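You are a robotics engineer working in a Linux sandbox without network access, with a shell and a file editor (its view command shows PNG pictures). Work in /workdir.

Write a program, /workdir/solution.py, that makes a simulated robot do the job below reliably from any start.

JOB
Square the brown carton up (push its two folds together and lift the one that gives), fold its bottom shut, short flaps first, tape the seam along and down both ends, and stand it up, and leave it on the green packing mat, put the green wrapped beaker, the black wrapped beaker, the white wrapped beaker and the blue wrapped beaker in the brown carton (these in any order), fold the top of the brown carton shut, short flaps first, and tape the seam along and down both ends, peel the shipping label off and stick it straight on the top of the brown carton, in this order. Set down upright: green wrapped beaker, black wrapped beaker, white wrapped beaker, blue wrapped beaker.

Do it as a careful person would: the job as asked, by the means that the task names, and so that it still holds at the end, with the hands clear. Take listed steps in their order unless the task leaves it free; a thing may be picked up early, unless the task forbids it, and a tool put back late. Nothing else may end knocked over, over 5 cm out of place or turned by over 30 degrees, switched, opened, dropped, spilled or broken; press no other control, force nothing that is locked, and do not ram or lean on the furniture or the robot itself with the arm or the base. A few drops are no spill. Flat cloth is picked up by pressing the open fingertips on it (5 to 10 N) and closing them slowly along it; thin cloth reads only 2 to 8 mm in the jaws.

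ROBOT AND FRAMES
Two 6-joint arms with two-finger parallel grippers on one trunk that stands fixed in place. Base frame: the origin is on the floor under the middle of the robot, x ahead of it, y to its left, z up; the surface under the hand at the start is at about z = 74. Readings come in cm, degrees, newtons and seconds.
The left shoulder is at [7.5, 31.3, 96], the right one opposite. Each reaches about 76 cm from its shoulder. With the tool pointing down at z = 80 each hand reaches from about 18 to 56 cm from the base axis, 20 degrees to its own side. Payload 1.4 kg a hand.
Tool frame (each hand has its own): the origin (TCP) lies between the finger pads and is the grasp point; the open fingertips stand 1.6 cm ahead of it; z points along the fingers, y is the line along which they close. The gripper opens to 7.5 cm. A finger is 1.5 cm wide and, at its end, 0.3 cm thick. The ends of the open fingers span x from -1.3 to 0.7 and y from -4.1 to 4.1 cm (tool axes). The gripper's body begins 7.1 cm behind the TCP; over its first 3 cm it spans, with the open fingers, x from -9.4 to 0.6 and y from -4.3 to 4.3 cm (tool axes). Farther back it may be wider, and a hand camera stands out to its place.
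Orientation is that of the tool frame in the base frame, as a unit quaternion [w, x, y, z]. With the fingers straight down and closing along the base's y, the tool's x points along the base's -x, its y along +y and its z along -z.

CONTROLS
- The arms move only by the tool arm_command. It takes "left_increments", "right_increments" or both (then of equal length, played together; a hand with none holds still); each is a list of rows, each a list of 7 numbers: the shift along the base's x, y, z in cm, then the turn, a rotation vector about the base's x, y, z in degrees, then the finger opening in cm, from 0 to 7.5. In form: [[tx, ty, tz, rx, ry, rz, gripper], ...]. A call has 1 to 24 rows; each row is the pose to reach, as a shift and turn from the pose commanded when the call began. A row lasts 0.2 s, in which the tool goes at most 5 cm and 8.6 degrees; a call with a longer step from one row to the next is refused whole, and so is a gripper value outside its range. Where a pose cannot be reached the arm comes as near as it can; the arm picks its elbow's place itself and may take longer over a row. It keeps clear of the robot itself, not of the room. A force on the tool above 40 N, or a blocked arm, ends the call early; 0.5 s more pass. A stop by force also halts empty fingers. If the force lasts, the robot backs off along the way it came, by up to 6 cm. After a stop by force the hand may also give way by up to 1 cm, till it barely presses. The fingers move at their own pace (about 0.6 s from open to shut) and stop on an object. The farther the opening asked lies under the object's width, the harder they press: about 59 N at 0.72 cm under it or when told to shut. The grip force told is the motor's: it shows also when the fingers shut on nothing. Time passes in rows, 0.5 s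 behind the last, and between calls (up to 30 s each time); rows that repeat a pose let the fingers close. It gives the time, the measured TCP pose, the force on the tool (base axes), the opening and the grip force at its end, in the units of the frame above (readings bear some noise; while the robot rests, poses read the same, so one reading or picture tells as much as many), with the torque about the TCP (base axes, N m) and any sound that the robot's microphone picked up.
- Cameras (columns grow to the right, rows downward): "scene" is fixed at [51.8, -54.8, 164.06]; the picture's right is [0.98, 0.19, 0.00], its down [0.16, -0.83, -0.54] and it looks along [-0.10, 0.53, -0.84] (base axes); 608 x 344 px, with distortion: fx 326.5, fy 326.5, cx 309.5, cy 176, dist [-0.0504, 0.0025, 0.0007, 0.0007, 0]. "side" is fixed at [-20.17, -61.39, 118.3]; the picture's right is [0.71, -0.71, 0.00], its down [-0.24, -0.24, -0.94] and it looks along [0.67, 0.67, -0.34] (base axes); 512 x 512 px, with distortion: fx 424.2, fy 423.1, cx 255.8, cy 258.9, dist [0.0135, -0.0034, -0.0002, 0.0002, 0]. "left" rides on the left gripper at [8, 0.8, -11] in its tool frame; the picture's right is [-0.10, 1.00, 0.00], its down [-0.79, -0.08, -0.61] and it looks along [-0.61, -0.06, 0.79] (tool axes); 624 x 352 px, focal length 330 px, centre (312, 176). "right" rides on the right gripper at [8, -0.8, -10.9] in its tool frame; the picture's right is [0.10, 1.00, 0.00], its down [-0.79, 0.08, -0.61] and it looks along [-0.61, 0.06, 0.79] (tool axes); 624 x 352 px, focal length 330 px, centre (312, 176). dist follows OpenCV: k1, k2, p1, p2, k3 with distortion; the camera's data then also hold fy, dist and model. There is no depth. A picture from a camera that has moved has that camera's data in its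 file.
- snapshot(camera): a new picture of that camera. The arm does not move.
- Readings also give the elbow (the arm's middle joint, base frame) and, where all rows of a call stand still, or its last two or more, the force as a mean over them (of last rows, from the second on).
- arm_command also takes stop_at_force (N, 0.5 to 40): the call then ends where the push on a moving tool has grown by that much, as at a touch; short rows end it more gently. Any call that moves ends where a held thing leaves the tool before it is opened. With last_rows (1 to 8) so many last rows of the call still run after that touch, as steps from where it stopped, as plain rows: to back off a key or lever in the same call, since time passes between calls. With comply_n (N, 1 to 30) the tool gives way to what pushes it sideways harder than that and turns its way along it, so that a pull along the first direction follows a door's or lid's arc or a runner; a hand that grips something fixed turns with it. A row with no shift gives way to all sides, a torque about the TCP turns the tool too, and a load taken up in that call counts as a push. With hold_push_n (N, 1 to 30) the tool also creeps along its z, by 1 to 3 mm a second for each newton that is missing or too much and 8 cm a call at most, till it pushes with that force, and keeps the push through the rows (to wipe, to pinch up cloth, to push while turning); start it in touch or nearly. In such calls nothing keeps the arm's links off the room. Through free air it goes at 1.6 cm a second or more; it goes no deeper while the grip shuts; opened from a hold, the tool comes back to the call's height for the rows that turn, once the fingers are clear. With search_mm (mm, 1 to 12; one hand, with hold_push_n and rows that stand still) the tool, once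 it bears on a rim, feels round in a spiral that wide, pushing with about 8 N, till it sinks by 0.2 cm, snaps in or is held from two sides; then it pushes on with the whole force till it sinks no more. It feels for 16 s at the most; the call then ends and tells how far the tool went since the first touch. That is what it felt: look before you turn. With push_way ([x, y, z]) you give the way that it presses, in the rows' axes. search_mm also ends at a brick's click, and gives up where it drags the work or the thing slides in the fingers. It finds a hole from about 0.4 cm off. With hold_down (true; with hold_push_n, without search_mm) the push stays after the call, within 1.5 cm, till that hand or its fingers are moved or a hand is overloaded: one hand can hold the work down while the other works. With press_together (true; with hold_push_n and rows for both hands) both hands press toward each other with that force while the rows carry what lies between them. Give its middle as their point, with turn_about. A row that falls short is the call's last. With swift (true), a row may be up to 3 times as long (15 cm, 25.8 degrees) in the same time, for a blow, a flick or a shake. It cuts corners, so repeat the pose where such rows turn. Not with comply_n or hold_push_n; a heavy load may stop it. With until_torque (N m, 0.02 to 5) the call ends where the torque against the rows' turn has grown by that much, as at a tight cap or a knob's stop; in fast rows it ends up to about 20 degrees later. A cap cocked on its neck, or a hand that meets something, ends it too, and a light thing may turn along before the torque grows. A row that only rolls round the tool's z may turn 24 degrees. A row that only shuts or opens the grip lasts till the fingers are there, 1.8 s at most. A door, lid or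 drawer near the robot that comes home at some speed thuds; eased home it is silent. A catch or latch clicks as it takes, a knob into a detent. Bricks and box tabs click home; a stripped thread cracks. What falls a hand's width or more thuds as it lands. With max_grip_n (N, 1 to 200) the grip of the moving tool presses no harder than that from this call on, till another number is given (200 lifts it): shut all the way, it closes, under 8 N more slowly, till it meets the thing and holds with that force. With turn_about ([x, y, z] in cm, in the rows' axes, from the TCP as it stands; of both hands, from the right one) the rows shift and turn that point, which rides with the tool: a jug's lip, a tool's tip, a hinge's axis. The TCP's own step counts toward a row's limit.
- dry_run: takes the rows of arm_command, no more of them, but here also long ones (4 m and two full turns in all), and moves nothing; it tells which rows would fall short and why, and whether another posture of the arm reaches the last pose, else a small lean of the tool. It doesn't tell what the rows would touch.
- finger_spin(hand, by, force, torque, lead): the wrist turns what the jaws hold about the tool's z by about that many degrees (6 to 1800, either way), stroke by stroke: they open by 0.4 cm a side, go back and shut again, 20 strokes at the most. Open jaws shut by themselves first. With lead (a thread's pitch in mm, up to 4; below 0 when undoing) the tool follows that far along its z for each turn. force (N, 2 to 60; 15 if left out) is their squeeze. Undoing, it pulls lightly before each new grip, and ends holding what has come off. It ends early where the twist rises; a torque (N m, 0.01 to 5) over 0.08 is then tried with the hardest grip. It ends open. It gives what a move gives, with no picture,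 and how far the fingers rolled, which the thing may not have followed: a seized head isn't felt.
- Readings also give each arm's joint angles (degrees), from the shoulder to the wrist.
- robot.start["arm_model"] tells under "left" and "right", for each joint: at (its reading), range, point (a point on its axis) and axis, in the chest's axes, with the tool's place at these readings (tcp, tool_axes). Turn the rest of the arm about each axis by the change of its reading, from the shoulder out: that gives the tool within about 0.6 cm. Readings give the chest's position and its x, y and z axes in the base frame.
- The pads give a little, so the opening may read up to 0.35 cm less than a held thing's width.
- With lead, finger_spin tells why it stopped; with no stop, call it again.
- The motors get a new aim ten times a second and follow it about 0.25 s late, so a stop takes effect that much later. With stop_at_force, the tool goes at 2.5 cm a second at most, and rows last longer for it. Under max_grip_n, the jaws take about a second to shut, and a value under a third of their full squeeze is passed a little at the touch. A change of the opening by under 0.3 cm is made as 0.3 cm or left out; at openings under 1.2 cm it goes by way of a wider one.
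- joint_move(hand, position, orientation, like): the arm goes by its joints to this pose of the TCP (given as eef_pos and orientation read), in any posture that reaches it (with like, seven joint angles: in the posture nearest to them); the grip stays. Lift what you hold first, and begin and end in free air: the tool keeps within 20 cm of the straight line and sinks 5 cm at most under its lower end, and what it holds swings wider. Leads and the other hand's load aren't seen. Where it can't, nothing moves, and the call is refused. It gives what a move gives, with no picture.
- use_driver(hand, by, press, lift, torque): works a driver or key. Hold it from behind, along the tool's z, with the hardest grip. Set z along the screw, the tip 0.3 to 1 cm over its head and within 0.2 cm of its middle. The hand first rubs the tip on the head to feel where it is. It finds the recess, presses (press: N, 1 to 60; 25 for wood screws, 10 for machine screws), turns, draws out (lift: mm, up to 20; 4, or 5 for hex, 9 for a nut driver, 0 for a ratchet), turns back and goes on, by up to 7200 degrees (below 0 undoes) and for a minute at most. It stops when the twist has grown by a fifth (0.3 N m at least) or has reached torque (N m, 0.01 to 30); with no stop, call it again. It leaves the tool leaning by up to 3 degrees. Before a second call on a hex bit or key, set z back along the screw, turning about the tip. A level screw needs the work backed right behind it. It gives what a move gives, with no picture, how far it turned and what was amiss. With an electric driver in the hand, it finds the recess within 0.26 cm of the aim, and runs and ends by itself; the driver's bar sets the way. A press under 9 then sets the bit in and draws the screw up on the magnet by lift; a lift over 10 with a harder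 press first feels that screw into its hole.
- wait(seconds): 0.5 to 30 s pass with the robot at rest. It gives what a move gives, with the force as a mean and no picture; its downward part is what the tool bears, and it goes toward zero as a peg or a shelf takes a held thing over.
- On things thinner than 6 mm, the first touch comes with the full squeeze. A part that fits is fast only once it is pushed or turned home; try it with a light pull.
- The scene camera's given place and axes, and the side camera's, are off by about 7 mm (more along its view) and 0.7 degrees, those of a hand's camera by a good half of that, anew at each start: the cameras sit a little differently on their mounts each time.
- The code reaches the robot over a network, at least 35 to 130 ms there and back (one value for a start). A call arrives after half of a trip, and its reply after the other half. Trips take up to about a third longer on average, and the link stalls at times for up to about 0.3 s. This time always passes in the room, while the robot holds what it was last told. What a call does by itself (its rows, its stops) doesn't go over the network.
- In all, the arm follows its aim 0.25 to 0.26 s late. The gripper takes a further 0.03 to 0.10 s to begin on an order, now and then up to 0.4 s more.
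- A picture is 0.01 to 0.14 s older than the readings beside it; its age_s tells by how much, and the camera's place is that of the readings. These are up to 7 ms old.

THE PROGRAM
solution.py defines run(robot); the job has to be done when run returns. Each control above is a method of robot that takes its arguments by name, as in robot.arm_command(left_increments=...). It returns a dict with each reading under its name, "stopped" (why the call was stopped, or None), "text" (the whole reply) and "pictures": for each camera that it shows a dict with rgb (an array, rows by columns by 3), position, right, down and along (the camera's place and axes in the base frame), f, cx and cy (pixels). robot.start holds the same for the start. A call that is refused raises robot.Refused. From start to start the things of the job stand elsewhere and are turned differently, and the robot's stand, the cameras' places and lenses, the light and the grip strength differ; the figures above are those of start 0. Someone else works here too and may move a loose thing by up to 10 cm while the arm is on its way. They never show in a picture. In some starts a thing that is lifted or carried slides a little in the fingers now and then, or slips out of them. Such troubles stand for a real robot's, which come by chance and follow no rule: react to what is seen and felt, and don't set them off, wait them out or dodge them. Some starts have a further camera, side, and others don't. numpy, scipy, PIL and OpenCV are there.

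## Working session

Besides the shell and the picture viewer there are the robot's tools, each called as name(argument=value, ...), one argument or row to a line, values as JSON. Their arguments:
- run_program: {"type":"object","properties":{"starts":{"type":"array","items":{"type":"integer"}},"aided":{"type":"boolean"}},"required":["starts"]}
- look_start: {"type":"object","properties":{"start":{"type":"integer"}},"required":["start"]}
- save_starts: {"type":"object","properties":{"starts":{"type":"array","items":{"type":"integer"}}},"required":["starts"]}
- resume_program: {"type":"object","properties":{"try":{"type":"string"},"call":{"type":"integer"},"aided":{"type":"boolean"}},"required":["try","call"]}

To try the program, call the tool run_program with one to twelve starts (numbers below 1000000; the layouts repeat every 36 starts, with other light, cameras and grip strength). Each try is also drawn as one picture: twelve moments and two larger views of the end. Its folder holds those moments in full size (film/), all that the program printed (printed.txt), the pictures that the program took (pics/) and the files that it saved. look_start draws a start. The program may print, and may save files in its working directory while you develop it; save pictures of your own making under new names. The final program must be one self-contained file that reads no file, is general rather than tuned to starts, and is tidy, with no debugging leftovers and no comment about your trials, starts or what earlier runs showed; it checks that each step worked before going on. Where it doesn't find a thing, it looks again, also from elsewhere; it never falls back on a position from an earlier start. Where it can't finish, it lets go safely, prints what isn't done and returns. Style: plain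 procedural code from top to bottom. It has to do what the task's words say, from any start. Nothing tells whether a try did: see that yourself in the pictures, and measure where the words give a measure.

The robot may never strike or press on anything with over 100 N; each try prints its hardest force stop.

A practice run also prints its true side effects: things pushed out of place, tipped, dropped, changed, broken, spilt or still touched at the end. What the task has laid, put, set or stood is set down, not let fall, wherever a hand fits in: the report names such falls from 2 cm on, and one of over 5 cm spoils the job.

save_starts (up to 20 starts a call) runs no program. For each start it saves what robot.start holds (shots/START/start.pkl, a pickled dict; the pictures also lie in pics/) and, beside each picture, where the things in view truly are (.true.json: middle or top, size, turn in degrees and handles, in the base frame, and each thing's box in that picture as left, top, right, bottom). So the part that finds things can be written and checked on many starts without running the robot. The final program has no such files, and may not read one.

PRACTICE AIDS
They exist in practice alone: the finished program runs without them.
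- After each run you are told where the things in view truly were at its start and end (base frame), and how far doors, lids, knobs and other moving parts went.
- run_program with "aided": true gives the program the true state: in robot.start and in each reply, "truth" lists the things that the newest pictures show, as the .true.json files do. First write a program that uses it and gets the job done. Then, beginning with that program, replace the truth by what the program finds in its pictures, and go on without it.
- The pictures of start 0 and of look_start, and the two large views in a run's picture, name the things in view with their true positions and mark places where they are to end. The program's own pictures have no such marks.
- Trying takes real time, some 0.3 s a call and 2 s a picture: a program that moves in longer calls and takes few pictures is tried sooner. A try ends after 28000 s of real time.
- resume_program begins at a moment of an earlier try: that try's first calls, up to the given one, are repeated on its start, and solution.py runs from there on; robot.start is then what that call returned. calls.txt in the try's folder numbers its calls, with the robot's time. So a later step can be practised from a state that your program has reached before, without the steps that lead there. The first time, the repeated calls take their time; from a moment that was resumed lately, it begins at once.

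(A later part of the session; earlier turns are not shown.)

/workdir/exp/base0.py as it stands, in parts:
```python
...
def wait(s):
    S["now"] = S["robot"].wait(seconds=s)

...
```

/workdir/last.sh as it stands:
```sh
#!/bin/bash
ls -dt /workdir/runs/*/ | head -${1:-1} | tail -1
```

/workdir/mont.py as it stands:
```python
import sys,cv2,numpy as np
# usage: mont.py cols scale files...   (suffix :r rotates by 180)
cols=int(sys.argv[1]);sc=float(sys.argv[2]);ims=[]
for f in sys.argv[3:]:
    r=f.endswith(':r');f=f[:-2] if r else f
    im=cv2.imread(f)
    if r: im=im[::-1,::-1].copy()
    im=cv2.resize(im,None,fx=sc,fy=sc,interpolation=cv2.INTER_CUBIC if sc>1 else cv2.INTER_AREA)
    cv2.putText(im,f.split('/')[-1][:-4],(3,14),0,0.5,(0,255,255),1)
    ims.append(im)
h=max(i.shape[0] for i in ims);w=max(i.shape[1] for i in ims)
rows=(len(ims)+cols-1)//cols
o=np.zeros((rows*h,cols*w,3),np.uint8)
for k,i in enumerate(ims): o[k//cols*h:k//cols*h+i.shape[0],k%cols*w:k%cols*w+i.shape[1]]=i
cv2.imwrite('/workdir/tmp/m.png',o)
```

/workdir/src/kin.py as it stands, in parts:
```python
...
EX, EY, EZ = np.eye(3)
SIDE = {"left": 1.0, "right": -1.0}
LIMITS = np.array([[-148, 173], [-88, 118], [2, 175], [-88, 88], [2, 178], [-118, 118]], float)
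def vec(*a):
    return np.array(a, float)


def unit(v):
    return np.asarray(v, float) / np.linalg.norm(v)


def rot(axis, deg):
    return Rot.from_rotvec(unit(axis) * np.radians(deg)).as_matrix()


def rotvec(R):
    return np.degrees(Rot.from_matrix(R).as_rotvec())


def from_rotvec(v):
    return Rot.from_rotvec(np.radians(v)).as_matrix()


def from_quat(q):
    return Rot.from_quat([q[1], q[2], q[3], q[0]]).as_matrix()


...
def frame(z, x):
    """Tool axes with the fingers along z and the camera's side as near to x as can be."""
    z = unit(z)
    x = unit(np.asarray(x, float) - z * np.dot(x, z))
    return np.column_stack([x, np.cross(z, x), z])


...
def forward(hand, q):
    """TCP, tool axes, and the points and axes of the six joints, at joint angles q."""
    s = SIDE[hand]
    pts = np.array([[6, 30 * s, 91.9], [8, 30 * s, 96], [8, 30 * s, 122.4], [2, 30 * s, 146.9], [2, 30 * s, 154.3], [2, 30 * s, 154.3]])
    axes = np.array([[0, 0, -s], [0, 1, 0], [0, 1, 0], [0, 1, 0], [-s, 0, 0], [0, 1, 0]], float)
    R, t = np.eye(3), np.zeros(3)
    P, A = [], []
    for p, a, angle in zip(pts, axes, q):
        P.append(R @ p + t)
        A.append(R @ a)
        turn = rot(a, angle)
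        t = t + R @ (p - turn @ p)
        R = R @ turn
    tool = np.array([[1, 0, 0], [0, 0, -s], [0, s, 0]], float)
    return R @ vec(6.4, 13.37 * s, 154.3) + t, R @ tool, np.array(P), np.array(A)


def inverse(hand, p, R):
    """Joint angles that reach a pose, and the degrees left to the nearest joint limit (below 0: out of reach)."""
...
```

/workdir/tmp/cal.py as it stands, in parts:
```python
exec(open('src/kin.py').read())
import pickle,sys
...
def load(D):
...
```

```bash
cd /workdir; python3 - <<'E'
s=open('src/kin.py').read()
s=s.replace('''def rot(axis, deg):
    return Rot.from_rotvec(unit(axis) * np.radians(deg)).as_matrix()
''','''def rot(axis, deg):
    return from_rotvec(unit(axis) * deg)
''').replace('''    return Rot.from_rotvec(np.radians(v)).as_matrix()
''','''    return cv2.Rodrigues(np.radians(np.asarray(v, float)))[0]
''').replace("        turn = rot(a, angle)","        turn = from_rotvec(a * angle)")
open('src/kin.py','w').write(s)
E
cat > src/move.py <<'E'


# ---------------------------------------------------------------- moving the arms

S = {}
LINK_MASS = (1.47, 0.98, 0.47, 0.4, 0.7)
FLEX = vec(0, 0.05, 0.04, 0.25, 0.1, 0)
PLAY = vec(0, 0, 0, 0.07, 0.18, 0)


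class Failed(Exception):
    """A step that could not be done."""


def begin(robot):
    S["robot"], S["now"] = robot, robot.start
    S["offset"] = {h: np.zeros(6) for h in SIDE}
    S["shift"] = {h: np.zeros(3) for h in SIDE}
    S["mount"] = {h: np.zeros(6) for h in SIDE}
    S["aim"] = {h: joints(h) for h in SIDE}
    S["grip"] = {h: 7.5 for h in SIDE}


def joints(hand):
    return np.delete(np.array(S["now"][hand + "_joint angles"], float), 2)


def width(hand):
    return float(S["now"][hand + "_width"])


def sag(hand, q):
    """How far the gears give under the arm's weight, in degrees, beyond what the motors read."""
    p, R, P, A = forward(hand, q)
    at = np.array([(P[1] + P[2]) / 2, (P[2] + P[3]) / 2, (P[3] + P[4]) / 2, P[4] + 2 * R[:, 2], P[4] + 8 * R[:, 2]])
    torque = np.zeros(6)
    for j in range(1, 6):
        arm = (np.array(LINK_MASS)[j - 1:, None] * (at[j - 1:] - P[j])).sum(0) / 100
        torque[j] = 9.81 * (A[j][1] * arm[0] - A[j][0] * arm[1])
    return FLEX * torque + PLAY * np.tanh(torque / 0.1)


def true_pose(hand, q):
    p, R = forward(hand, q + S["offset"][hand] + sag(hand, q))[:2]
    return p + S["shift"][hand], R


def pose(hand):
    """Where the tool is."""
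    return true_pose(hand, joints(hand))


def aim(hand):
    """Where the tool was last told to be."""
    return true_pose(hand, S["aim"][hand])


def solve(hand, p, R):
    """Motor angles for a true pose, and the room left to the joints' ends."""
    q, room = inverse(hand, p - S["shift"][hand], R)
    q = q - S["offset"][hand]
    q = q - sag(hand, q)
    return q, min(room, np.min(q - LIMITS[:, 0]), np.min(LIMITS[:, 1] - q))


def play(tracks, grips=None, **options):
    """Runs lists of joint angles, one a row, on one arm or both. Returns False if a call was stopped."""
    count = max(len(t) for t in tracks.values())
    S["grip"].update(grips or {})
    knots = {h: [S["aim"][h]] + list(t) + [t[-1]] * (count - len(t)) for h, t in tracks.items()}
    rows = {h: [] for h in tracks}
    for k in range(count):
        parts = 1
        while any(too_long(h, np.linspace(knots[h][k], knots[h][k + 1], parts + 1)) for h in tracks):
            parts += 1
        for h in tracks:
            rows[h] += list(np.linspace(knots[h][k], knots[h][k + 1], parts + 1)[1:])
    for first in range(0, len(rows[next(iter(rows))]), 24):
        args = {}
        for h in rows:
            p0, R0 = forward(h, S["aim"][h])[:2]
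            steps = [forward(h, q)[:2] for q in rows[h][first:first + 24]]
            args[h + "_increments"] = [[float(v) for v in (*(p - p0), *rotvec(R @ R0.T), S["grip"][h])] for p, R in steps]
        S["now"] = S["robot"].arm_command(**args, **options)
        for h in rows:
            S["aim"][h] = joints(h) if S["now"]["stopped"] else rows[h][first:first + 24][-1]
        if S["now"]["stopped"]:
            print("stopped:", S["now"]["stopped"])
            return False
    return True


def too_long(hand, track):
    poses = [forward(hand, q)[:2] for q in track]
    return any(np.linalg.norm(b[0] - a[0]) > 4.5 or np.linalg.norm(rotvec(b[1] @ a[1].T)) > 8.0 for a, b in zip(poses, poses[1:]))


def between(a, b, t):
    return a[0] + (b[0] - a[0]) * t, from_rotvec(rotvec(b[1] @ a[1].T) * t) @ a[1]


def track(hand, poses):
    """Joint angles along a list of poses; a pose a little out of reach is met as nearly as the joints allow."""
    out = []
    for p, R in poses:
        q, room = solve(hand, p, R)
        if room < -10:
            raise Failed("a pose is out of the %s arm's reach" % hand)
        q = np.clip(q, LIMITS[:, 0] + 0.5, LIMITS[:, 1] - 0.5)
        q[2] = max(q[2], 24.0)
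        out.append(q)
    return out


def move(step=3.0, turn=7.0, grips=None, rest=0, options=None, **goals):
    """Moves one tool or both on straight lines, at so many cm and degrees a row."""
    starts = {h: aim(h) for h in goals}
    count = 1
    for h, (p, R) in goals.items():
        count = max(count, np.linalg.norm(p - starts[h][0]) / step, np.linalg.norm(rotvec(R @ starts[h][1].T)) / turn)
    ts = np.append(np.linspace(0, 1, int(np.ceil(count)) + 1)[1:], np.ones(rest))
    return play({h: track(h, [between(starts[h], goals[h], t) for t in ts]) for h in goals}, grips, **(options or {}))


def go(hand, p, R=None, grip=None, **how):
    R = aim(hand)[1] if R is None else R
    return move(grips=None if grip is None else {hand: grip}, **{hand: (np.asarray(p, float), R)}, **how)


def shift_by(hand, d, **how):
    return go(hand, aim(hand)[0] + d, **how)


def swing(hand, p, R, grip=None):
    """Goes to a pose by the joints, through free air."""
    return play({hand: track(hand, [(p, R)])}, None if grip is None else {hand: grip})


def settle(hand, p, R, tries=2):
    """Takes out what friction and load leave between the tool and its goal."""
    goal = solve(hand, p, R)[0]
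    for _ in range(tries):
        now = pose(hand)
        if np.linalg.norm(now[0] - p) < 0.15 and np.linalg.norm(rotvec(now[1] @ R.T)) < 0.8:
            return
        q = S["aim"][hand] + np.clip(goal - joints(hand), -5, 5)
        play({hand: [np.clip(q, LIMITS[:, 0] + 0.5, LIMITS[:, 1] - 0.5)]})


def set_grip(hand, opening, **options):
    return play({hand: [S["aim"][hand]] * 2}, {hand: opening}, **options)


def pause(seconds):
    S["now"] = S["robot"].wait(seconds=seconds)


def leaning(toward, deg, camera_side):
    """Tool axes with the fingers pointing down and leaning so many degrees toward a level direction."""
    return frame(-EZ * np.cos(np.radians(deg)) + unit(toward) * np.sin(np.radians(deg)), camera_side)
E
cat > src/see.py <<'E'


# ---------------------------------------------------------------- pictures

def as_view(camera, pic):
    """A picture with its camera; a hand camera's place follows from the joints and the calibration."""
    view = {"name": camera, "rgb": pic["rgb"], "f": vec(pic["f"], pic.get("fy", pic["f"])), "mid": vec(pic["cx"] - 0.5, pic["cy"] - 0.5),
            "dist": np.array(pic.get("dist", np.zeros(5)), float), "at": np.array(pic["position"], float),
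            "axes": np.column_stack([pic["right"], pic["down"], pic["along"]])}
    view["soft"] = cv2.GaussianBlur(pic["rgb"].astype(np.float32), (0, 0), 0.8)
    if camera in SIDE:
        p, R = np.array(S["now"][camera + "_eef_pos"]), from_quat(S["now"][camera + "_orientation"])
        view["on_tool"] = (R.T @ (view["at"] - p), R.T @ view["axes"])
        view["q"] = joints(camera) + sag(camera, joints(camera))
        view["width"] = width(camera)
        place_view(view, S["offset"][camera], S["shift"][camera], S["mount"][camera])
    elif camera in S.get("fixed", {}):
        view["at"], view["axes"] = S["fixed"][camera]
    return view


def place_view(view, offset, shift, mount):
    p, R = forward(view["name"], view["q"] + offset)[:2]
    view["tool"] = (p + shift, R)
    view["at"] = p + shift + R @ (view["on_tool"][0] + mount[:3])
    view["axes"] = R @ from_rotvec(mount[3:]) @ view["on_tool"][1]


def look(camera):
    reply = S["robot"].snapshot(camera=camera)
    return as_view(camera, reply["pictures"][camera])


def project(view, points):
    """Pixels of points; those behind the camera land far outside the picture."""
    local = (np.asarray(points, float) - view["at"]) @ view["axes"]
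    xy = local[..., :2] / np.maximum(local[..., 2:], 0.01)
    if view["dist"].any():
        k1, k2, p1, p2, _ = view["dist"]
        x, y = xy[..., 0], xy[..., 1]
        r2 = np.minimum(x * x + y * y, 2.5)
        gain = 1 + k1 * r2 + k2 * r2 * r2
        xy = np.stack([x * gain + 2 * p1 * x * y + p2 * (r2 + 2 * x * x), y * gain + p1 * (r2 + 2 * y * y) + 2 * p2 * x * y], -1)
    return xy * view["f"] + view["mid"]


def local_rays(view, pixels):
    xy = (np.asarray(pixels, float).reshape(-1, 2) - view["mid"]) / view["f"]
    if view["dist"].any() and len(xy):
        xy = cv2.undistortPoints(xy[:, None], np.eye(3), view["dist"])[:, 0]
    return np.column_stack([xy, np.ones(len(xy))])


def on_plane(view, pixels, z):
    rays = local_rays(view, pixels) @ view["axes"].T
    return view["at"] + rays * ((z - view["at"][2]) / np.minimum(rays[:, 2], -1e-3))[:, None]


def inside(view, pixels, margin=2):
    rows, cols = view["rgb"].shape[:2]
    return (pixels[..., 0] >= margin) & (pixels[..., 1] >= margin) & (pixels[..., 0] < cols - 1 - margin) & (pixels[..., 1] < rows - 1 - margin)


def sample(image, pixels):
    """Values of an image at pixels of any shape."""
    flat = np.clip(pixels.reshape(-1, 2), -10, 5000).astype(np.float32)
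    count = len(flat)
    flat = np.vstack([flat, np.zeros((-count % 1024 + 1024, 2), np.float32)]).reshape(-1, 1024, 2)
    out = cv2.remap(image, flat[..., 0], flat[..., 1], cv2.INTER_LINEAR, borderMode=cv2.BORDER_REPLICATE)
    return out.reshape(-1, *image.shape[2:])[:count].reshape(*pixels.shape[:-1], *image.shape[2:])


def gripper_mask(view):
    """The part of a hand camera's picture that its own gripper covers."""
    if "mask" not in view:
        mask = np.zeros(view["rgb"].shape[:2], np.uint8)
        if view["name"] in SIDE:
            p, R = view["tool"]
            half = view["width"] / 2
            parts = [[(x, s * (half + y), z) for x, y, z in FINGER] for s in (-1, 1)]
            parts.append([(x, y, -6.3) for x in (-9.5, 1.2) for y in (-6.5, 6.5)] + [(1.2, y, -7.5) for y in (-6.5, 6.5)])
            for part in parts:
                hull = cv2.convexHull(np.clip(project(view, p + np.array(part) @ R.T), -2000, 2000).astype(np.int32))
                cv2.fillConvexPoly(mask, hull, 1)
            mask = cv2.dilate(mask, np.ones((7, 7), np.uint8))
        view["mask"] = mask
    return view["mask"]


def view_pose(camera_at, target, camera_side):
    """A tool pose that puts the hand camera at a place, with the target in the clear part of its picture."""
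    R = frame(np.asarray(target, float) - camera_at, camera_side) @ rot(EY, 26)
    return np.asarray(camera_at, float) - R @ vec(8, 0, -11), R
E
cat > src/const.py <<'E'


# ---------------------------------------------------------------- sizes of the things (cm)

TABLE_Z = 74.0
MAT_Z = 74.2
MAT_HALF = vec(15.0, 21.5, 0)
FINGER = [(0.7, 0, 1.6), (0.7, 0.35, 1.6), (-1.3, 0, 1.6), (-1.3, 0.35, 1.6), (1.2, 0, -6.5), (1.2, 2.8, -6.5), (-8.5, 0, -6.5), (-8.5, 1.0, -6.5)]
E
cat > src/calib.py <<'E'


# ---------------------------------------------------------------- finding the mat, and calibrating arms and cameras on it

def mat_green(view):
    r, g, b = np.moveaxis(view["soft"], -1, 0)
    mask = ((g - r) / (g + r + 20) > 0.10) & (g > 0.95 * b)
    return cv2.morphologyEx(mask.astype(np.uint8), cv2.MORPH_OPEN, np.ones((3, 3), np.uint8))


def green_rim(view):
    """Rays to points where green meets wood or card, with the direction in the picture that leads off the green."""
    points, normals = [np.zeros((0, 2))], [np.zeros((0, 2))]
    for contour in cv2.findContours(mat_green(view), cv2.RETR_LIST, cv2.CHAIN_APPROX_NONE)[0]:
        c = contour[:, 0].astype(float)
        along = np.roll(c, -5, 0) - np.roll(c, 5, 0)
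        length = np.linalg.norm(along, axis=1)
        keep = (length > 9.5) & inside(view, c, 6) & (np.arange(len(c)) % 4 == 0) & (len(c) > 40)
        points.append(c[keep])
        normals.append(along[keep, ::-1] * vec(-1, 1) / length[keep, None])
    points, normals = np.vstack(points), np.vstack(normals)
    steps = np.arange(-5, 5.01, 0.5)
    profile = sample(view["soft"], points[:, None] + normals[:, None] * steps[None, :, None])
    near, far = profile[:, :3].mean(1), profile[:, -3:].mean(1)
    keep = (far[:, 0] > near[:, 0] + 35) & (far[:, 0] > far[:, 1])
    slope = np.diff(profile[..., 0], axis=1)
    k, i = slope.argmax(1).clip(2, len(steps) - 4), np.arange(len(points))
    a, b, c = slope[i, k - 2], slope[i, k], slope[i, k + 2]
    at = steps[k] + 0.25 + np.clip(0.5 * (a - c) / (a - 2 * b + c - 1e-6), -1, 1)
    return local_rays(view, (points + normals * at[:, None])[keep]), normals[keep]


def mat_corners(mat):
    return vec(mat[0], mat[1], MAT_Z) + (vec((-1, -1, 0), (1, -1, 0), (1, 1, 0), (-1, 1, 0)) * MAT_HALF) @ rot(EZ, mat[2]).T


def mat_lines(view, mat):
    corners = mat_corners(mat) - view["at"]
    lines = np.cross(corners, np.roll(corners, -1, 0)) @ view["axes"]
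    return lines / np.linalg.norm(lines[:, :2], axis=1, keepdims=True)


def match_rim(view, mat, reach):
    """The points of the green's rim that lie within so many pixels of an edge of the mat, and that edge."""
    if "rim" not in view:
        view["rim"] = green_rim(view)
    rays, normals = view["rim"]
    lines, corners = mat_lines(view, mat), mat_corners(mat)
    cost = np.abs(rays @ lines.T) * view["f"][0] + 1e3 * (normals @ lines[:, :2].T < np.cos(np.radians(9 if reach < 8 else 15)))
    world = rays @ view["axes"].T
    ground = view["at"] + world * ((MAT_Z - view["at"][2]) / np.minimum(world[:, 2], -1e-3))[:, None]
    for k in range(4):
        edge = corners[(k + 1) % 4] - corners[k]
        t = (ground - corners[k]) @ unit(edge)
        cost[:, k] += 1e3 * ((t < -reach / 4) | (t > np.linalg.norm(edge) + reach / 4))
    keep = cost.min(1) < reach
    return rays[keep], cost.argmin(1)[keep]


def rough_mat(views):
    """The place of the mat that covers the most green and the least bare rim, from any pictures."""
    xs, ys = np.arange(10, 90, 0.5), np.arange(-70, 50, 0.5)
    grid = np.stack([*np.meshgrid(xs, ys, indexing="ij"), np.full((len(xs), len(ys)), MAT_Z)], -1)
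    green = np.zeros(grid.shape[:2], np.float32)
    for view in views:
        pixels = project(view, grid)
        green += sample(mat_green(view).astype(np.float32), pixels) * inside(view, pixels) * (0.3 if view["name"] in SIDE else 1.0)
    size = np.array([4 * MAT_HALF[1], 4 * MAT_HALF[0]], int)
    score = sum(cv2.boxFilter(green, -1, tuple(int(v) for v in size + grow), normalize=False, borderType=cv2.BORDER_CONSTANT) for grow in (-2, 1, 4))
    if score.max() < 300:
        return None
    i, j = np.nonzero(score >= 0.995 * score.max())
    return vec(xs[i].mean(), ys[j].mean(), 0)


def finger_tips(views):
    """Pixels of the two open fingertips, which stand still while the background changes."""
    bright = np.percentile([v["rgb"].max(2) for v in views], 75, axis=0).astype(np.float32)
    fine = cv2.resize(bright, None, fx=4, fy=4, interpolation=cv2.INTER_CUBIC)
    tips = []
    for left in (175, 355):
        window = fine[4 * 85:4 * 200, 4 * left:4 * (left + 100)]
        level = (np.percentile(window, 5) + np.percentile(window[:120], 50)) / 2
        labels = cv2.connectedComponents((window < level).astype(np.uint8))[1]
        if not labels[-1].any():
            return None
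        rows, cols = np.nonzero(labels == np.bincount(labels[-1][labels[-1] > 0]).argmax())
        tips.append(((cols[rows < rows.min() + 12].mean() + 0.5) / 4 + left - 0.5, rows.min() / 4 + 84.5))
    return np.array(tips)


def calibrate(views, mat):
    """Fits the joints' zeros, the cameras' mounts and the mat's place to the mat's edges in all pictures."""
    fixed = [v for v in views if v["name"] not in SIDE][:1]
    given = [(np.array(S["robot"].start["pictures"][v["name"]]["position"], float), np.column_stack([S["robot"].start["pictures"][v["name"]][k] for k in ("right", "down", "along")])) for v in fixed]
    moving = {h: [v for v in views if v["name"] == h] for h in SIDE}
    tips = {h: finger_tips([v for v in moving[h] if v["width"] > 7.4]) for h in SIDE}
    spread = np.concatenate([[0.7, 1, 1, 4, 1.5, 1.5, 1.5, 0.8, 0.6, 0.35, 0.35, 0.35, 0.35, 0.35, 0.35]] * 2 + [[0.5, 0.5, 0.7, 0.45, 0.45, 0.45, 10, 10, 0.5]])
    start = np.zeros(39)
    start[36:38] = mat[:2]

    def place(x):
        for k, h in enumerate(SIDE):
            for v in moving[h]:
                place_view(v, x[15 * k:15 * k + 6], x[15 * k + 6:15 * k + 9], x[15 * k + 9:15 * k + 15])
        for v, (at, axes) in zip(fixed, given):
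            v["at"], v["axes"] = at + x[30:33], from_rotvec(x[33:36]) @ axes

    used = moving["left"] + moving["right"] + fixed
    x = start.copy()
    for reach in (70, 45, 28, 16, 9, 5, 3):
        place(x)
        matches = [match_rim(v, x[36:], reach) for v in used]

        def misfit(y):
            place(y)
            out = [(mat_lines(v, y[36:])[k] * rays).sum(1) * v["f"][0] / 3 for v, (rays, k) in zip(used, matches)]
            for h in SIDE:
                if tips[h] is not None:
                    v = moving[h][0]
                    seen = project(v, v["tool"][0] + vec((0.57, -3.95, 1.6), (0.57, 3.95, 1.6)) @ v["tool"][1].T)
                    out += [(seen - tips[h]).ravel() / 3] * 6
            return np.concatenate(out + [(y - start) / spread / 3] * 3)

        fit = least_squares(misfit, x, loss="soft_l1", f_scale=reach / 12, max_nfev=5)
        x = fit.x
    place(x)
    for k, h in enumerate(SIDE):
        S["offset"][h], S["shift"][h], S["mount"][h] = x[15 * k:15 * k + 6], x[15 * k + 6:15 * k + 9], x[15 * k + 9:15 * k + 15]
    S["fixed"] = {v["name"]: (v["at"], v["axes"]) for v in fixed}
    S["mat"] = x[36:]
    return {h: sum(len(m[1]) for v, m in zip(used, matches) if v["name"] == h) for h in SIDE}, np.median(np.abs(fit.fun[:-117])) * 3


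def survey_poses(hand, mat, count):
    """Poses from which the hand camera sees the mat's rim, as unlike each other in the joints as can be."""
    s, middle, dice = SIDE[hand], vec(mat[0], mat[1], MAT_Z), np.random.default_rng(0)
    found = []
    for _ in range(1500):
        target = middle + vec(dice.uniform(-12, 12), dice.uniform(-18, 18), 0)
        at = vec(dice.uniform(20, 52), mat[1] + s * dice.uniform(-8, 42), dice.uniform(100, 124))
        way = unit(target - at)
        p, R = view_pose(at, target, rot(way, dice.uniform(0, 360)) @ np.cross(way, EX))
        q, room = inverse(hand, p, R)
        if way[2] < -0.62 and room > 10 and p[2] > 94 and 25 < p[0] < mat[0] + 8 and R[2, 2] < -0.45:
            found.append(q)
    scale = vec(1.5, 1.5, 1, 1, 1.2, 0.6)
    chosen = [S["aim"][hand]]
    for _ in range(count):
        chosen.append(max(found, key=lambda q: min(np.linalg.norm((q - c) * scale) for c in chosen)))
    order, left = chosen[:1], chosen[1:]
    while left:
        order.append(left.pop(int(np.argmin([np.abs(q - order[-1]).max() for q in left]))))
    return order[1:]


def park(hand, grip=None):
    """Takes a hand, which is above everything, out to its own side."""
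    s = SIDE[hand]
    return play({hand: [vec(-25, -5, 100, 65, 90, 0)]}, None if grip is None else {hand: grip})


def survey():
    """Looks at the table from all sides and calibrates on the mat. Returns the pictures."""
    views = [as_view(name, pic) for name, pic in S["robot"].start["pictures"].items()]
    move(**{h: (aim(h)[0] + 6 * EZ, aim(h)[1]) for h in SIDE})
    play({h: [vec(-25, -5, 100, 65, 90, 0)] for h in SIDE})
    scene = look("scene")
    mat = rough_mat([scene] + [v for v in views if v["name"] != "scene"])
    if mat is None:
        raise Failed("the mat is not to be seen")
    views = [scene]
    for hand in SIDE:
        for q in survey_poses(hand, mat, 12):
            play({hand: [q, q]})
            views.append(look(hand))
        park(hand)
    points, misfit = calibrate(views, mat)
    print("calibrated", points, round(float(misfit), 2))
    return views
E
cat > tmp/t.py <<'E'
for f in ['kin','const','move','see','calib']: exec(open(f'src/{f}.py').read())
import pickle,json,time
class R_: pass
for s in range(36):
    st=pickle.load(open(f'shots/{s}/start.pkl','rb'));r=R_();r.start=st;S.clear();begin(r)
    T={t['name']:t for t in json.load(open(f'shots/{s}/pics/000_scene.true.json'))['things']}
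    vs=[as_view(n,p) for n,p in st['pictures'].items() if n!='side']
    print(s,rough_mat(vs)[:2]-T['green packing mat']['top'][:2],end='; ')
print()
for D in ['runs/006_start1','runs/006_start13','runs/006_start25']:
  for sl in (slice(0,26),slice(0,12),slice(12,24)):
    d=pickle.load(open(D+'/calib.pkl','rb'));r=R_();r.start=d['start'];S.clear();begin(r)
    vs=[as_view('scene',d['start']['pictures']['scene'])]
    for e in d['data'][:26][sl]+d['data'][26:][sl]:
        S['now']=e['now'];vs.append(as_view(e['hand'],e['pic']))
    t=time.time();o=calibrate(vs,rough_mat(vs[:1]))
    M=vec(*S['mat'][:2],74.2)
    print(o,S['mat'],'%.1f'%(time.time()-t),[true_pose(h,inverse(h,M*0+vec(42,-10,78),leaning(vec(1,-SIDE[h],0),20,-EX))[0])[0]-M for h in SIDE],S['mount']['right'][:3])
E
OMP_NUM_THREADS=1 python3 tmp/t.py
```

```text
0 [-0.52 11.44]; 1 [-1.14  1.71]; 2 [ 0.75 -1.25]; 3 [-0.25  1.75]; 4 [-2.85  5.29]; 5 [-0.5  -0.75]; 6 [0.5  0.75]; 7 [-0.5  0.5]; 8 [-0.5   0.25]; 9 [-0.83  1.67]; 10 [0.17 4.33]; 11 [ 0.   32.54]; 12 [4.23 0.08]; 13 [0.71 7.  ]; 14 [-0.75  0.5 ]; 15 [-0.96  3.48]; 16 [0.79 0.64]; 17 [0.75 0.75]; 18 [1. 1.]; 19 [0.7  0.75]; 20 [1.  0.5]; 21 [-1.62  2.12]; 22 [0.64 1.43]; 23 [-0.5  4. ]; 24 [1.5  1.25]; 25 [ 1.  -0.5]; 26 [ 1.6 -0.2]; 27 [-1.5  11.75]; 28 [-0.91  2.86]; 29 [ 0.07 -0.71]; 30 [1.   1.12]; 31 [-0.5  0. ]; 32 [0.3 0.4]; 33 [-0.18  2.82]; 34 [-0.64  2.5 ]; 35 [ 1.   -0.25]; 
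({'left': 1936, 'right': 1667}, np.float64(0.5452564887845637)) [42.07 -4.66  0.27] 10.8 [array([-0.09, -4.11,  3.25]), array([-0.87, -4.29,  4.76])] [-0.37  0.34  0.26]
({'left': 895, 'right': 800}, np.float64(0.5053530259446343)) [42.07 -4.67  0.27] 5.2 [array([-0.1 , -4.09,  3.35]), array([-0.91, -4.26,  4.86])] [-0.42  0.32  0.26]
({'left': 946, 'right': 772}, np.float64(0.49446191516912236)) [42.1  -4.67  0.23] 5.0 [array([-0.28, -4.15,  2.86]), array([-0.78, -4.1 ,  4.61])] [-0.39  0.12  0.14]
({'left': 1724, 'right': 1791}, np.float64(0.43471797998642203)) [ 47.48 -15.09  -0.  ] 10.2 [array([-5.87,  5.02,  4.08]), array([-5.3 ,  4.43,  3.47])] [-0.64 -0.33  0.43]
({'left': 879, 'right': 826}, np.float64(0.34980660963943505)) [ 47.49 -15.09   0.01] 4.7 [array([-5.98,  5.07,  4.16]), array([-5.32,  4.43,  3.51])] [-0.68 -0.31  0.44]
({'left': 788, 'right': 826}, np.float64(0.28577272452298574)) [ 47.5  -15.    -0.03] 4.6 [array([-5.79,  4.79,  3.84]), array([-5.25,  4.48,  3.44])] [-0.63 -0.37  0.41]
({'left': 1777, 'right': 1794}, np.float64(0.5629712208187936)) [ 43.35 -10.33  -0.23] 9.0 [array([-0.71, -0.47,  4.  ]), array([-0.98,  0.56,  4.79])] [-0.73  0.15  1.2 ]
({'left': 832, 'right': 834}, np.float64(0.32808162823357107)) [ 43.33 -10.27  -0.15] 4.3 [array([-0.74, -0.55,  3.93]), array([-1.08,  0.51,  4.94])] [-0.79  0.31  1.18]
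({'left': 857, 'right': 827}, np.float64(0.4049297242704276)) [ 43.4  -10.16  -0.32] 4.3 [array([-0.61, -0.57,  3.93]), array([-0.77,  0.63,  4.58])] [-0.81  0.25  1.18]
```

```bash
cd /workdir; cat > exp/dev.py <<'E'


# ---- dev helpers
import pickle, base64, zlib
class Counter:
    def __init__(self, robot, n): self.r = robot; self.n = n; self.start = robot.start; self.Refused = robot.Refused; self.truth = robot.start.get("truth", []); self.log = []
    def __getattr__(self, name):
        f = getattr(self.r, name)
        def call(**kw):
            out = f(**kw); self.n += 1
            if "truth" in out: self.truth = out["truth"]
            extra = [l for l in out["text"].split("\n") if not l.startswith(("time", "left_", "right_", "chest", "taken", "left joints", "right joints"))]
            if extra: print("   #%d" % self.n, " / ".join(extra)[:300])
            return out
        return call

def dev_begin(robot):
    if STATE:
        S.update(pickle.loads(zlib.decompress(base64.b64decode(STATE))))
        S["robot"] = Counter(robot, S.pop("calls"))
        if "left_eef_pos" in robot.start: S["now"] = robot.start
        return True
    begin(Counter(robot, 0))
    return False

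def save(tag):
    d = {k: v for k, v in S.items() if k != "robot"}
    d["now"] = {k: v for k, v in S["now"].items() if k != "pictures"}
    d["calls"] = S["robot"].n
    pickle.dump(d, open("state_%s.pkl" % tag, "wb"))
    print("SAVED", tag, "call", d["calls"])

def truth():
    t = S["robot"].truth
    t = t["things"] if isinstance(t, dict) else t
    return {x["name"].replace("brown carton ", ""): x for x in t}

def gauge():
    M = np.array(truth()["green packing mat"]["top"])[:2]
    d = np.append(M - S["mat"][:2], 0)
    for h in SIDE: S["shift"][h] = S["shift"][h] + d
    S["fixed"] = {k: (a + d, b) for k, (a, b) in S["fixed"].items()}
    S["mat"][:2] = M

def rep(tag=""):
    T = truth()
    c = T.get("brown carton", {})
    print("  T", tag, "t=%.0f" % S["now"]["time"], c.get("centre"), c.get("yaw"), c.get("tilt"), " ".join("%s=%.0f" % ("".join(w[0] for w in n.split()[:2]), x["now"]) for n, x in sorted(T.items()) if "now" in x))

def st(tag="", hands=SIDE):
    f = lambda v: "[" + " ".join("%.1f" % x for x in v) + "]"
    print("  S", tag, " | ".join("%s p%s e%s F%s w%.1f" % (h[0], f(pose(h)[0]), f(pose(h)[0] - aim(h)[0]), f(S["now"][h + "_ft_force"]), width(h)) for h in hands))

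def shot(*cams):
    for c in cams or ("scene", "side"):
        if c in S["robot"].start["pictures"] or c in ("scene", "left", "right") or S.get("has_side"):
            look(c)

def tcp(tip, R): return tip - 1.6 * R[:, 2]
def quiet(): print(" " * 2500)
E
cat > mk.py <<'E'
import sys,base64,zlib,pickle,glob,py_compile
# mk.py exp_file [run_dir tag]
mods=open('/workdir/src/ORDER').read().split()
src=''.join(open(f'/workdir/src/{m}.py').read() for m in mods)
state=''
if len(sys.argv)>2:
    d=glob.glob(f'/workdir/runs/{sys.argv[2]}*')[0]
    raw=open(f'{d}/state_{sys.argv[3]}.pkl','rb').read()
    state=base64.b64encode(zlib.compress(raw)).decode();print('resume',d.split('/')[-1],'call',pickle.loads(raw)['calls'])
src+=f'\nSTATE = "{state}"\n'+open('/workdir/exp/dev.py').read()+'\n'+open(sys.argv[1]).read()
open('/workdir/solution.py','w').write(src);py_compile.compile('/workdir/solution.py',doraise=True)
E
echo "kin const move see calib" > src/ORDER
cat > exp/e2.py <<'E'
def run(robot):
    if not dev_begin(robot):
        S["has_side"]="side" in robot.start["pictures"]
        T0=truth(); survey(); gauge(); S["T0"]=T0; save("cal")
    T=S["T0"]; c=T["brown carton"]; C=np.array(c["centre"]); C[2]=74.2
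    X=rot(EZ,c["yaw"])@EX; Zc=np.cross(EZ,X)
    RL=leaning(X,38,-Zc); RR=leaning(-X,38,-Zc)
    fl=C-11.2*X; fr=C+26.2*X
    play({"left":track("left",[(tcp(fl-2*X+15*EZ,RL),RL)]),"right":track("right",[(tcp(fr+2*X+15*EZ,RR),RR)])},{"left":0,"right":0})
    move(left=(tcp(fl-2*X+1*EZ,RL),RL),right=(tcp(fr+2*X+1*EZ,RR),RR),step=2); st()
    move(left=(tcp(fl-1.5*X-0.3*EZ,RL),RL),right=(tcp(fr+1.5*X-0.5*EZ,RR),RR),step=1); st()
    shot("left","right")
    for k in range(1,4):
        move(left=(tcp(fl+(k*1.2-1.5)*X-0.5*EZ,RL),RL),right=(tcp(fr+(1.5-k*1.2)*X-0.5*EZ,RR),RR),step=1); st("in");rep()
    shot("left","right","side")
    for th in [5,10,20,30,40,50,60,70,80,90,100,110]:
        a=np.radians(th)
        tip=C+11*X+15*(X*np.cos(a)+EZ*np.sin(a))-(2.0 if th<25 else 0.5)*X-EZ*min(1.5,0.5+th/30)
        go("right",tcp(tip,RR),RR,step=1.5); st(th);rep()
        if th in (30,60,90): shot()
    shot()
    pause(2);rep()
    for k in range(5):
        shift_by("right",3*X,step=1.5); st();rep()
    pause(3);rep()
    pause(10);rep()
    shot();quiet()
E
python3 mk.py exp/e2.py
```

```text
(no output)
```

run_program(
  starts=[1],
  aided=true,
)

```text
start 1: the program crashed; ended at 0 s after 0 calls; force stops 0; side effects: none; picture: runs/007_start1/film.png
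truly, at the start (base frame, cm): brown carton middle [45.6, -1.2, 74.4], turned -87.0 degrees; green packing mat top [42.5, -5.0, 74.2], turned -90.0 degrees; green wrapped beaker middle [39.5, 22.9, 77.6], turned 113.0 degrees; brown carton inside top [41.1, -1.4, 82.0], turned -87.0 degrees; black wrapped beaker middle [30.7, 34.4, 77.6], turned -84.0 degrees; white wrapped beaker middle [49.7, 40.9, 77.6], turned -169.0 degrees; blue wrapped beaker middle [38.9, 33.4, 77.6], turned 131.0 degrees; shipping label middle [60.2, 26.6, 81.5], turned -99.0 degrees; brown carton left bottom flap middle [37.0, 2.0, 75.0], turned to 0.0 degrees (shut 90.0, open 0.0); brown carton front bottom flap middle [36.7, -1.6, 74.4], turned to 0.0 degrees (shut 90.0, open 0.0); brown carton left wall middle [45.4, 2.3, 75.0], turned to 2.0 degrees (shut 90.0, open 0.0); brown carton back bottom flap middle [37.4, -16.5, 75.3], turned to 0.0 degrees (shut 90.0, open 0.0); brown carton back wall middle [46.3, -16.1, 75.3], turned to 178.0 degrees (shut 90.0, open 0.0); brown carton left top flap middle [53.9, 2.7, 75.0], turned to 0.0 degrees (shut 90.0, open 0.0); brown carton front top flap middle [54.5, -0.8, 74.4], turned to 0.0 degrees (shut 90.0, open 0.0); brown carton right wall middle [46.5, -19.7, 74.6], turned to 2.0 degrees (shut 90.0, open 0.0)
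truly, at the end (base frame, cm): brown carton middle [45.6, -1.2, 74.4], turned -87.0 degrees; green packing mat top [42.5, -5.0, 74.2], turned -90.0 degrees; green wrapped beaker middle [39.5, 22.9, 77.6], turned 113.0 degrees; brown carton inside top [41.1, -1.4, 82.0], turned -87.0 degrees; black wrapped beaker middle [30.7, 34.4, 77.6], turned -84.0 degrees; white wrapped beaker middle [49.7, 40.9, 77.6], turned -169.0 degrees; blue wrapped beaker middle [38.9, 33.4, 77.6], turned 131.0 degrees; shipping label middle [60.2, 26.6, 81.5], turned -99.0 degrees; brown carton left bottom flap middle [37.0, 2.0, 75.0], turned to 0.0 degrees (shut 90.0, open 0.0); brown carton front bottom flap middle [36.7, -1.6, 74.4], turned to 0.0 degrees (shut 90.0, open 0.0); brown carton left wall middle [45.4, 2.3, 75.0], turned to 2.0 degrees (shut 90.0, open 0.0); brown carton back bottom flap middle [37.4, -16.5, 75.3], turned to 0.0 degrees (shut 90.0, open 0.0); brown carton back wall middle [46.3, -16.1, 75.3], turned to 178.0 degrees (shut 90.0, open 0.0); brown carton left top flap middle [53.9, 2.7, 75.0], turned to 0.0 degrees (shut 90.0, open 0.0); brown carton front top flap middle [54.5, -0.8, 74.4], turned to 0.0 degrees (shut 90.0, open 0.0); brown carton right wall middle [46.5, -19.7, 74.6], turned to 2.0 degrees (shut 90.0, open 0.0)
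truly, parts that move: brown carton left bottom flap turns from 90 (shut) to 0 (open) degrees: 0 at the start, 0 to 0 on the way, 0 at the end; brown carton front bottom flap turns from 90 (shut) to 0 (open) degrees: 0 at the start, 0 to 0 on the way, 0 at the end; brown carton left wall turns from 90 (shut) to 0 (open) degrees: 2 at the start, 2 to 2 on the way, 2 at the end; brown carton back bottom flap turns from 90 (shut) to 0 (open) degrees: 0 at the start, 0 to 0 on the way, 0 at the end; brown carton back wall turns from 90 (shut) to 0 (open) degrees: 178 at the start, 178 to 178 on the way, 178 at the end; brown carton left top flap turns from 90 (shut) to 0 (open) degrees: 0 at the start, 0 to 0 on the way, 0 at the end; brown carton front top flap turns from 90 (shut) to 0 (open) degrees: 0 at the start, 0 to 0 on the way, 0 at the end; brown carton right wall turns from 90 (shut) to 0 (open) degrees: 2 at the start, 2 to 2 on the way, 2 at the end
Traceback (most recent call last):
  File "solution.py", line 597, in run
    T0=truth(); survey(); gauge(); S["T0"]=T0; save("cal")
                ~~~~~~^^
  File "solution.py", line 516, in survey
    move(**{h: (aim(h)[0] + 6 * EZ, aim(h)[1]) for h in SIDE})
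    ~~~~^^^^^^^^^^^^^^^^^^^^^^^^^^^^^^^^^^^^^^^^^^^^^^^^^^^^^^
  File "solution.py", line 219, in move
    return play({h: track(h, [between(starts[h], goals[h], t) for t in ts]) for h in goals}, grips, **(options or {}))
                    ~~~~~^^^^^^^^^^^^^^^^^^^^^^^^^^^^^^^^^^^^^^^^^^^^^^^^^^
  File "solution.py", line 205, in track
    raise Failed("a pose is out of the %s arm's reach" % hand)
<run_path>.Failed: a pose is out of the left arm's reach
```

```bash
cd /workdir; D=$(./last.sh); cut -c1-170 $D/printed.txt | head -60; python3 mont.py 4 0.8 $(ls $D/pics/*side.png | tail -n +2)
```

```text
Traceback (most recent call last):
  File "solution.py", line 597, in run
    T0=truth(); survey(); gauge(); S["T0"]=T0; save("cal")
                ~~~~~~^^
  File "solution.py", line 516, in survey
    move(**{h: (aim(h)[0] + 6 * EZ, aim(h)[1]) for h in SIDE})
    ~~~~^^^^^^^^^^^^^^^^^^^^^^^^^^^^^^^^^^^^^^^^^^^^^^^^^^^^^^
  File "solution.py", line 219, in move
    return play({h: track(h, [between(starts[h], goals[h], t) for t in ts]) for h in goals}, grips, **(options or {}))
                    ~~~~~^^^^^^^^^^^^^^^^^^^^^^^^^^^^^^^^^^^^^^^^^^^^^^^^^^
  File "solution.py", line 205, in track
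    raise Failed("a pose is out of the %s arm's reach" % hand)
<run_path>.Failed: a pose is out of the left arm's reachTraceback (most recent call last):
  File "/workdir/mont.py", line 11, in <module>
    h=max(i.shape[0] for i in ims);w=max(i.shape[1] for i in ims)
ValueError: max() iterable argument is empty
```

```bash
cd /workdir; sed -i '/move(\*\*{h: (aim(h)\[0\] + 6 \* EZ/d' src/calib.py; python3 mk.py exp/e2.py
```

```text
(no output)
```

run_program(
  starts=[1],
  aided=true,
)

```text
start 1: the program crashed; ended at 79 s after 52 calls; force stops 0; side effects: none; picture: runs/008_start1/film.png
truly, at the start (base frame, cm): brown carton middle [45.6, -1.2, 74.4], turned -87.0 degrees; green packing mat top [42.5, -5.0, 74.2], turned -90.0 degrees; green wrapped beaker middle [39.5, 22.9, 77.6], turned 113.0 degrees; brown carton inside top [41.1, -1.4, 82.0], turned -87.0 degrees; black wrapped beaker middle [30.7, 34.4, 77.6], turned -84.0 degrees; white wrapped beaker middle [49.7, 40.9, 77.6], turned -169.0 degrees; blue wrapped beaker middle [38.9, 33.4, 77.6], turned 131.0 degrees; shipping label middle [60.2, 26.6, 81.5], turned -99.0 degrees; brown carton left bottom flap middle [37.0, 2.0, 75.0], turned to 0.0 degrees (shut 90.0, open 0.0); brown carton front bottom flap middle [36.7, -1.6, 74.4], turned to 0.0 degrees (shut 90.0, open 0.0); brown carton left wall middle [45.4, 2.3, 75.0], turned to 2.0 degrees (shut 90.0, open 0.0); brown carton back bottom flap middle [37.4, -16.5, 75.3], turned to 0.0 degrees (shut 90.0, open 0.0); brown carton back wall middle [46.3, -16.1, 75.3], turned to 178.0 degrees (shut 90.0, open 0.0); brown carton left top flap middle [53.9, 2.7, 75.0], turned to 0.0 degrees (shut 90.0, open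 0.0); brown carton front top flap middle [54.5, -0.8, 74.4], turned to 0.0 degrees (shut 90.0, open 0.0); brown carton right wall middle [46.5, -19.7, 74.6], turned to 2.0 degrees (shut 90.0, open 0.0)
truly, at the end (base frame, cm): brown carton middle [45.6, -1.2, 74.4], turned -87.0 degrees; green packing mat top [42.5, -5.0, 74.2], turned -90.0 degrees; green wrapped beaker middle [39.5, 22.9, 77.6], turned 113.0 degrees; brown carton inside top [41.1, -1.4, 82.0], turned -87.0 degrees; black wrapped beaker middle [30.7, 34.4, 77.6], turned -84.0 degrees; white wrapped beaker middle [49.7, 40.9, 77.6], turned -169.0 degrees; blue wrapped beaker middle [38.9, 33.4, 77.6], turned 131.0 degrees; shipping label middle [60.2, 26.6, 81.5], turned -99.0 degrees; red tape gun middle [50.5, -42.4, 76.9], turned 5.0 degrees; brown carton back bottom flap middle [37.4, -16.5, 75.3], turned to 0.0 degrees (shut 90.0, open 0.0); brown carton back wall middle [46.3, -16.1, 75.3], turned to 178.0 degrees (shut 90.0, open 0.0); label feeder middle [62.8, 26.2, 77.7], turned -99.0 degrees; brown carton right top flap middle [54.9, -19.3, 74.6], turned to -0.0 degrees (shut 90.0, open 0.0)
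truly, parts that move: brown carton left bottom flap turns from 90 (shut) to 0 (open) degrees: 0 at the start, 0 to 0 on the way, 0 at the end; brown carton front bottom flap turns from 90 (shut) to 0 (open) degrees: 0 at the start, 0 to 0 on the way, 0 at the end; brown carton left wall turns from 90 (shut) to 0 (open) degrees: 2 at the start, 2 to 2 on the way, 2 at the end; brown carton back bottom flap turns from 90 (shut) to 0 (open) degrees: 0 at the start, 0 to 0 on the way, 0 at the end; brown carton back wall turns from 90 (shut) to 0 (open) degrees: 178 at the start, 178 to 178 on the way, 178 at the end; brown carton left top flap turns from 90 (shut) to 0 (open) degrees: 0 at the start, 0 to 0 on the way, 0 at the end; brown carton front top flap turns from 90 (shut) to 0 (open) degrees: 0 at the start, 0 to 0 on the way, 0 at the end; brown carton right wall turns from 90 (shut) to 0 (open) degrees: 2 at the start, 2 to 2 on the way, 2 at the end
calibrated {'left': 724, 'right': 725} 0.61
SAVED cal call 52
Traceback (most recent call last):
  File "solution.py", line 601, in run
    play({"left":track("left",[(tcp(fl-2*X+15*EZ,RL),RL)]),"right":track("right",[(tcp(fr+2*X+15*EZ,RR),RR)])},{"left":0,"right":0})
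                                                                   ~~~~~^^^^^^^^^^^^^^^^^^^^^^^^^^^^^^^^^^^^^
  File "solution.py", line 205, in track
    raise Failed("a pose is out of the %s arm's reach" % hand)
<run_path>.Failed: a pose is out of the right arm's reach
```

```bash
cd /workdir; D=$(./last.sh); cut -c1-170 $D/printed.txt | head -60; python3 mont.py 4 0.8 $(ls $D/pics/*side.png | tail -n +2)
```

```text
calibrated {'left': 724, 'right': 725} 0.61
SAVED cal call 52
Traceback (most recent call last):
  File "solution.py", line 601, in run
    play({"left":track("left",[(tcp(fl-2*X+15*EZ,RL),RL)]),"right":track("right",[(tcp(fr+2*X+15*EZ,RR),RR)])},{"left":0,"right":0})
                                                                   ~~~~~^^^^^^^^^^^^^^^^^^^^^^^^^^^^^^^^^^^^^
  File "solution.py", line 205, in track
    raise Failed("a pose is out of the %s arm's reach" % hand)
<run_path>.Failed: a pose is out of the right arm's reachTraceback (most recent call last):
  File "/workdir/mont.py", line 11, in <module>
    h=max(i.shape[0] for i in ims);w=max(i.shape[1] for i in ims)
ValueError: max() iterable argument is empty
```

```bash
cd /workdir; cat > fake.py <<'E'
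# runs solution.py against a robot that just follows the rows (checks reach and crashes only)
import sys,pickle,glob,os,numpy as np
os.chdir('/workdir/tmp')
G={};exec(compile(open('/workdir/solution.py').read(),'solution.py','exec'),G)
import base64,zlib
S0=pickle.loads(zlib.decompress(base64.b64decode(G['STATE'])))
shot=pickle.load(open('/workdir/shots/1/start.pkl','rb'))
class Fake:
    Refused=Exception
    def __init__(s):
        s.now=dict(S0['now']);s.now['text']='';s.now['pictures']=shot['pictures'];s.now['stopped']=None
        s.q={h:S0['aim'][h].copy() for h in G['SIDE']};s.start=dict(s.now);s.low={}
    def arm_command(s,**kw):
        for h in G['SIDE']:
            rows=kw.get(h+'_increments')
            if not rows: continue
            p0,R0=G['forward'](h,s.q[h])[:2]
            r=rows[-1];p=p0+r[:3];R=G['from_rotvec'](r[3:6])@R0
            s.q[h],room=G['inverse'](h,p,R)
            if room<1.5: print('   LOW ROOM',h,round(room),s.q[h].round())
            s.now=dict(s.now);s.now[h+'_joint angles']=list(np.insert(s.q[h],2,0));s.now[h+'_eef_pos']=list(p);s.now[h+'_orientation']=G['to_quat'](R);s.now[h+'_width']=r[6]
        return s.now
    def snapshot(s,camera): return s.now
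    def wait(s,seconds): return s.now
G['st']=G['rep']=G['quiet']=lambda *a,**k:None
G['run'](Fake());print('fake ok')
E
cat >> src/move.py <<'E'


def hand_axes(heading, forward_lean=0.0, side_lean=0.0):
    """Tool axes: fingers down with the camera behind them, leant to the left and forward, then turned to a heading."""
    return rot(EZ, heading) @ rot(EY, -forward_lean) @ rot(EX, side_lean) @ frame(-EZ, -EX)
E
python3 - <<'E'
s=open('exp/e2.py').read()
s=s.replace("RL=leaning(X,38,-Zc); RR=leaning(-X,38,-Zc)",'RL=hand_axes(c["yaw"]+90,15,-36); RR=hand_axes(c["yaw"]+90,20,36)').replace("15*EZ","12*EZ")
open('exp/e2.py','w').write(s)
E
python3 mk.py exp/e2.py 008 cal; python3 fake.py
```

```text
resume 008_start1 call 52
   #53 
   #54 
   #55 
   #56 
   #57 
   #58 
   #59 
   #60 
   #61 
   #62 
   #63 
   #64 
   #65 
   #66 
   #67 
   #68 
   #69 
   #70 
   #71 
   #72 
   #73 
   #74 
   #75 
   #76 
   #77 
   #78 
   #79 
   #80 
   #81 
   #82 
   #83 
   #84 
   #85 
   #86 
   #87 
   #88 
   #89 
   #90 
   #91 
   #92 
   #93 
fake ok
```

```bash
cd /workdir; sed -i "s/s.now\['text'\]=''/s.now['text']='time'/" fake.py
```

```text
(no output)
```

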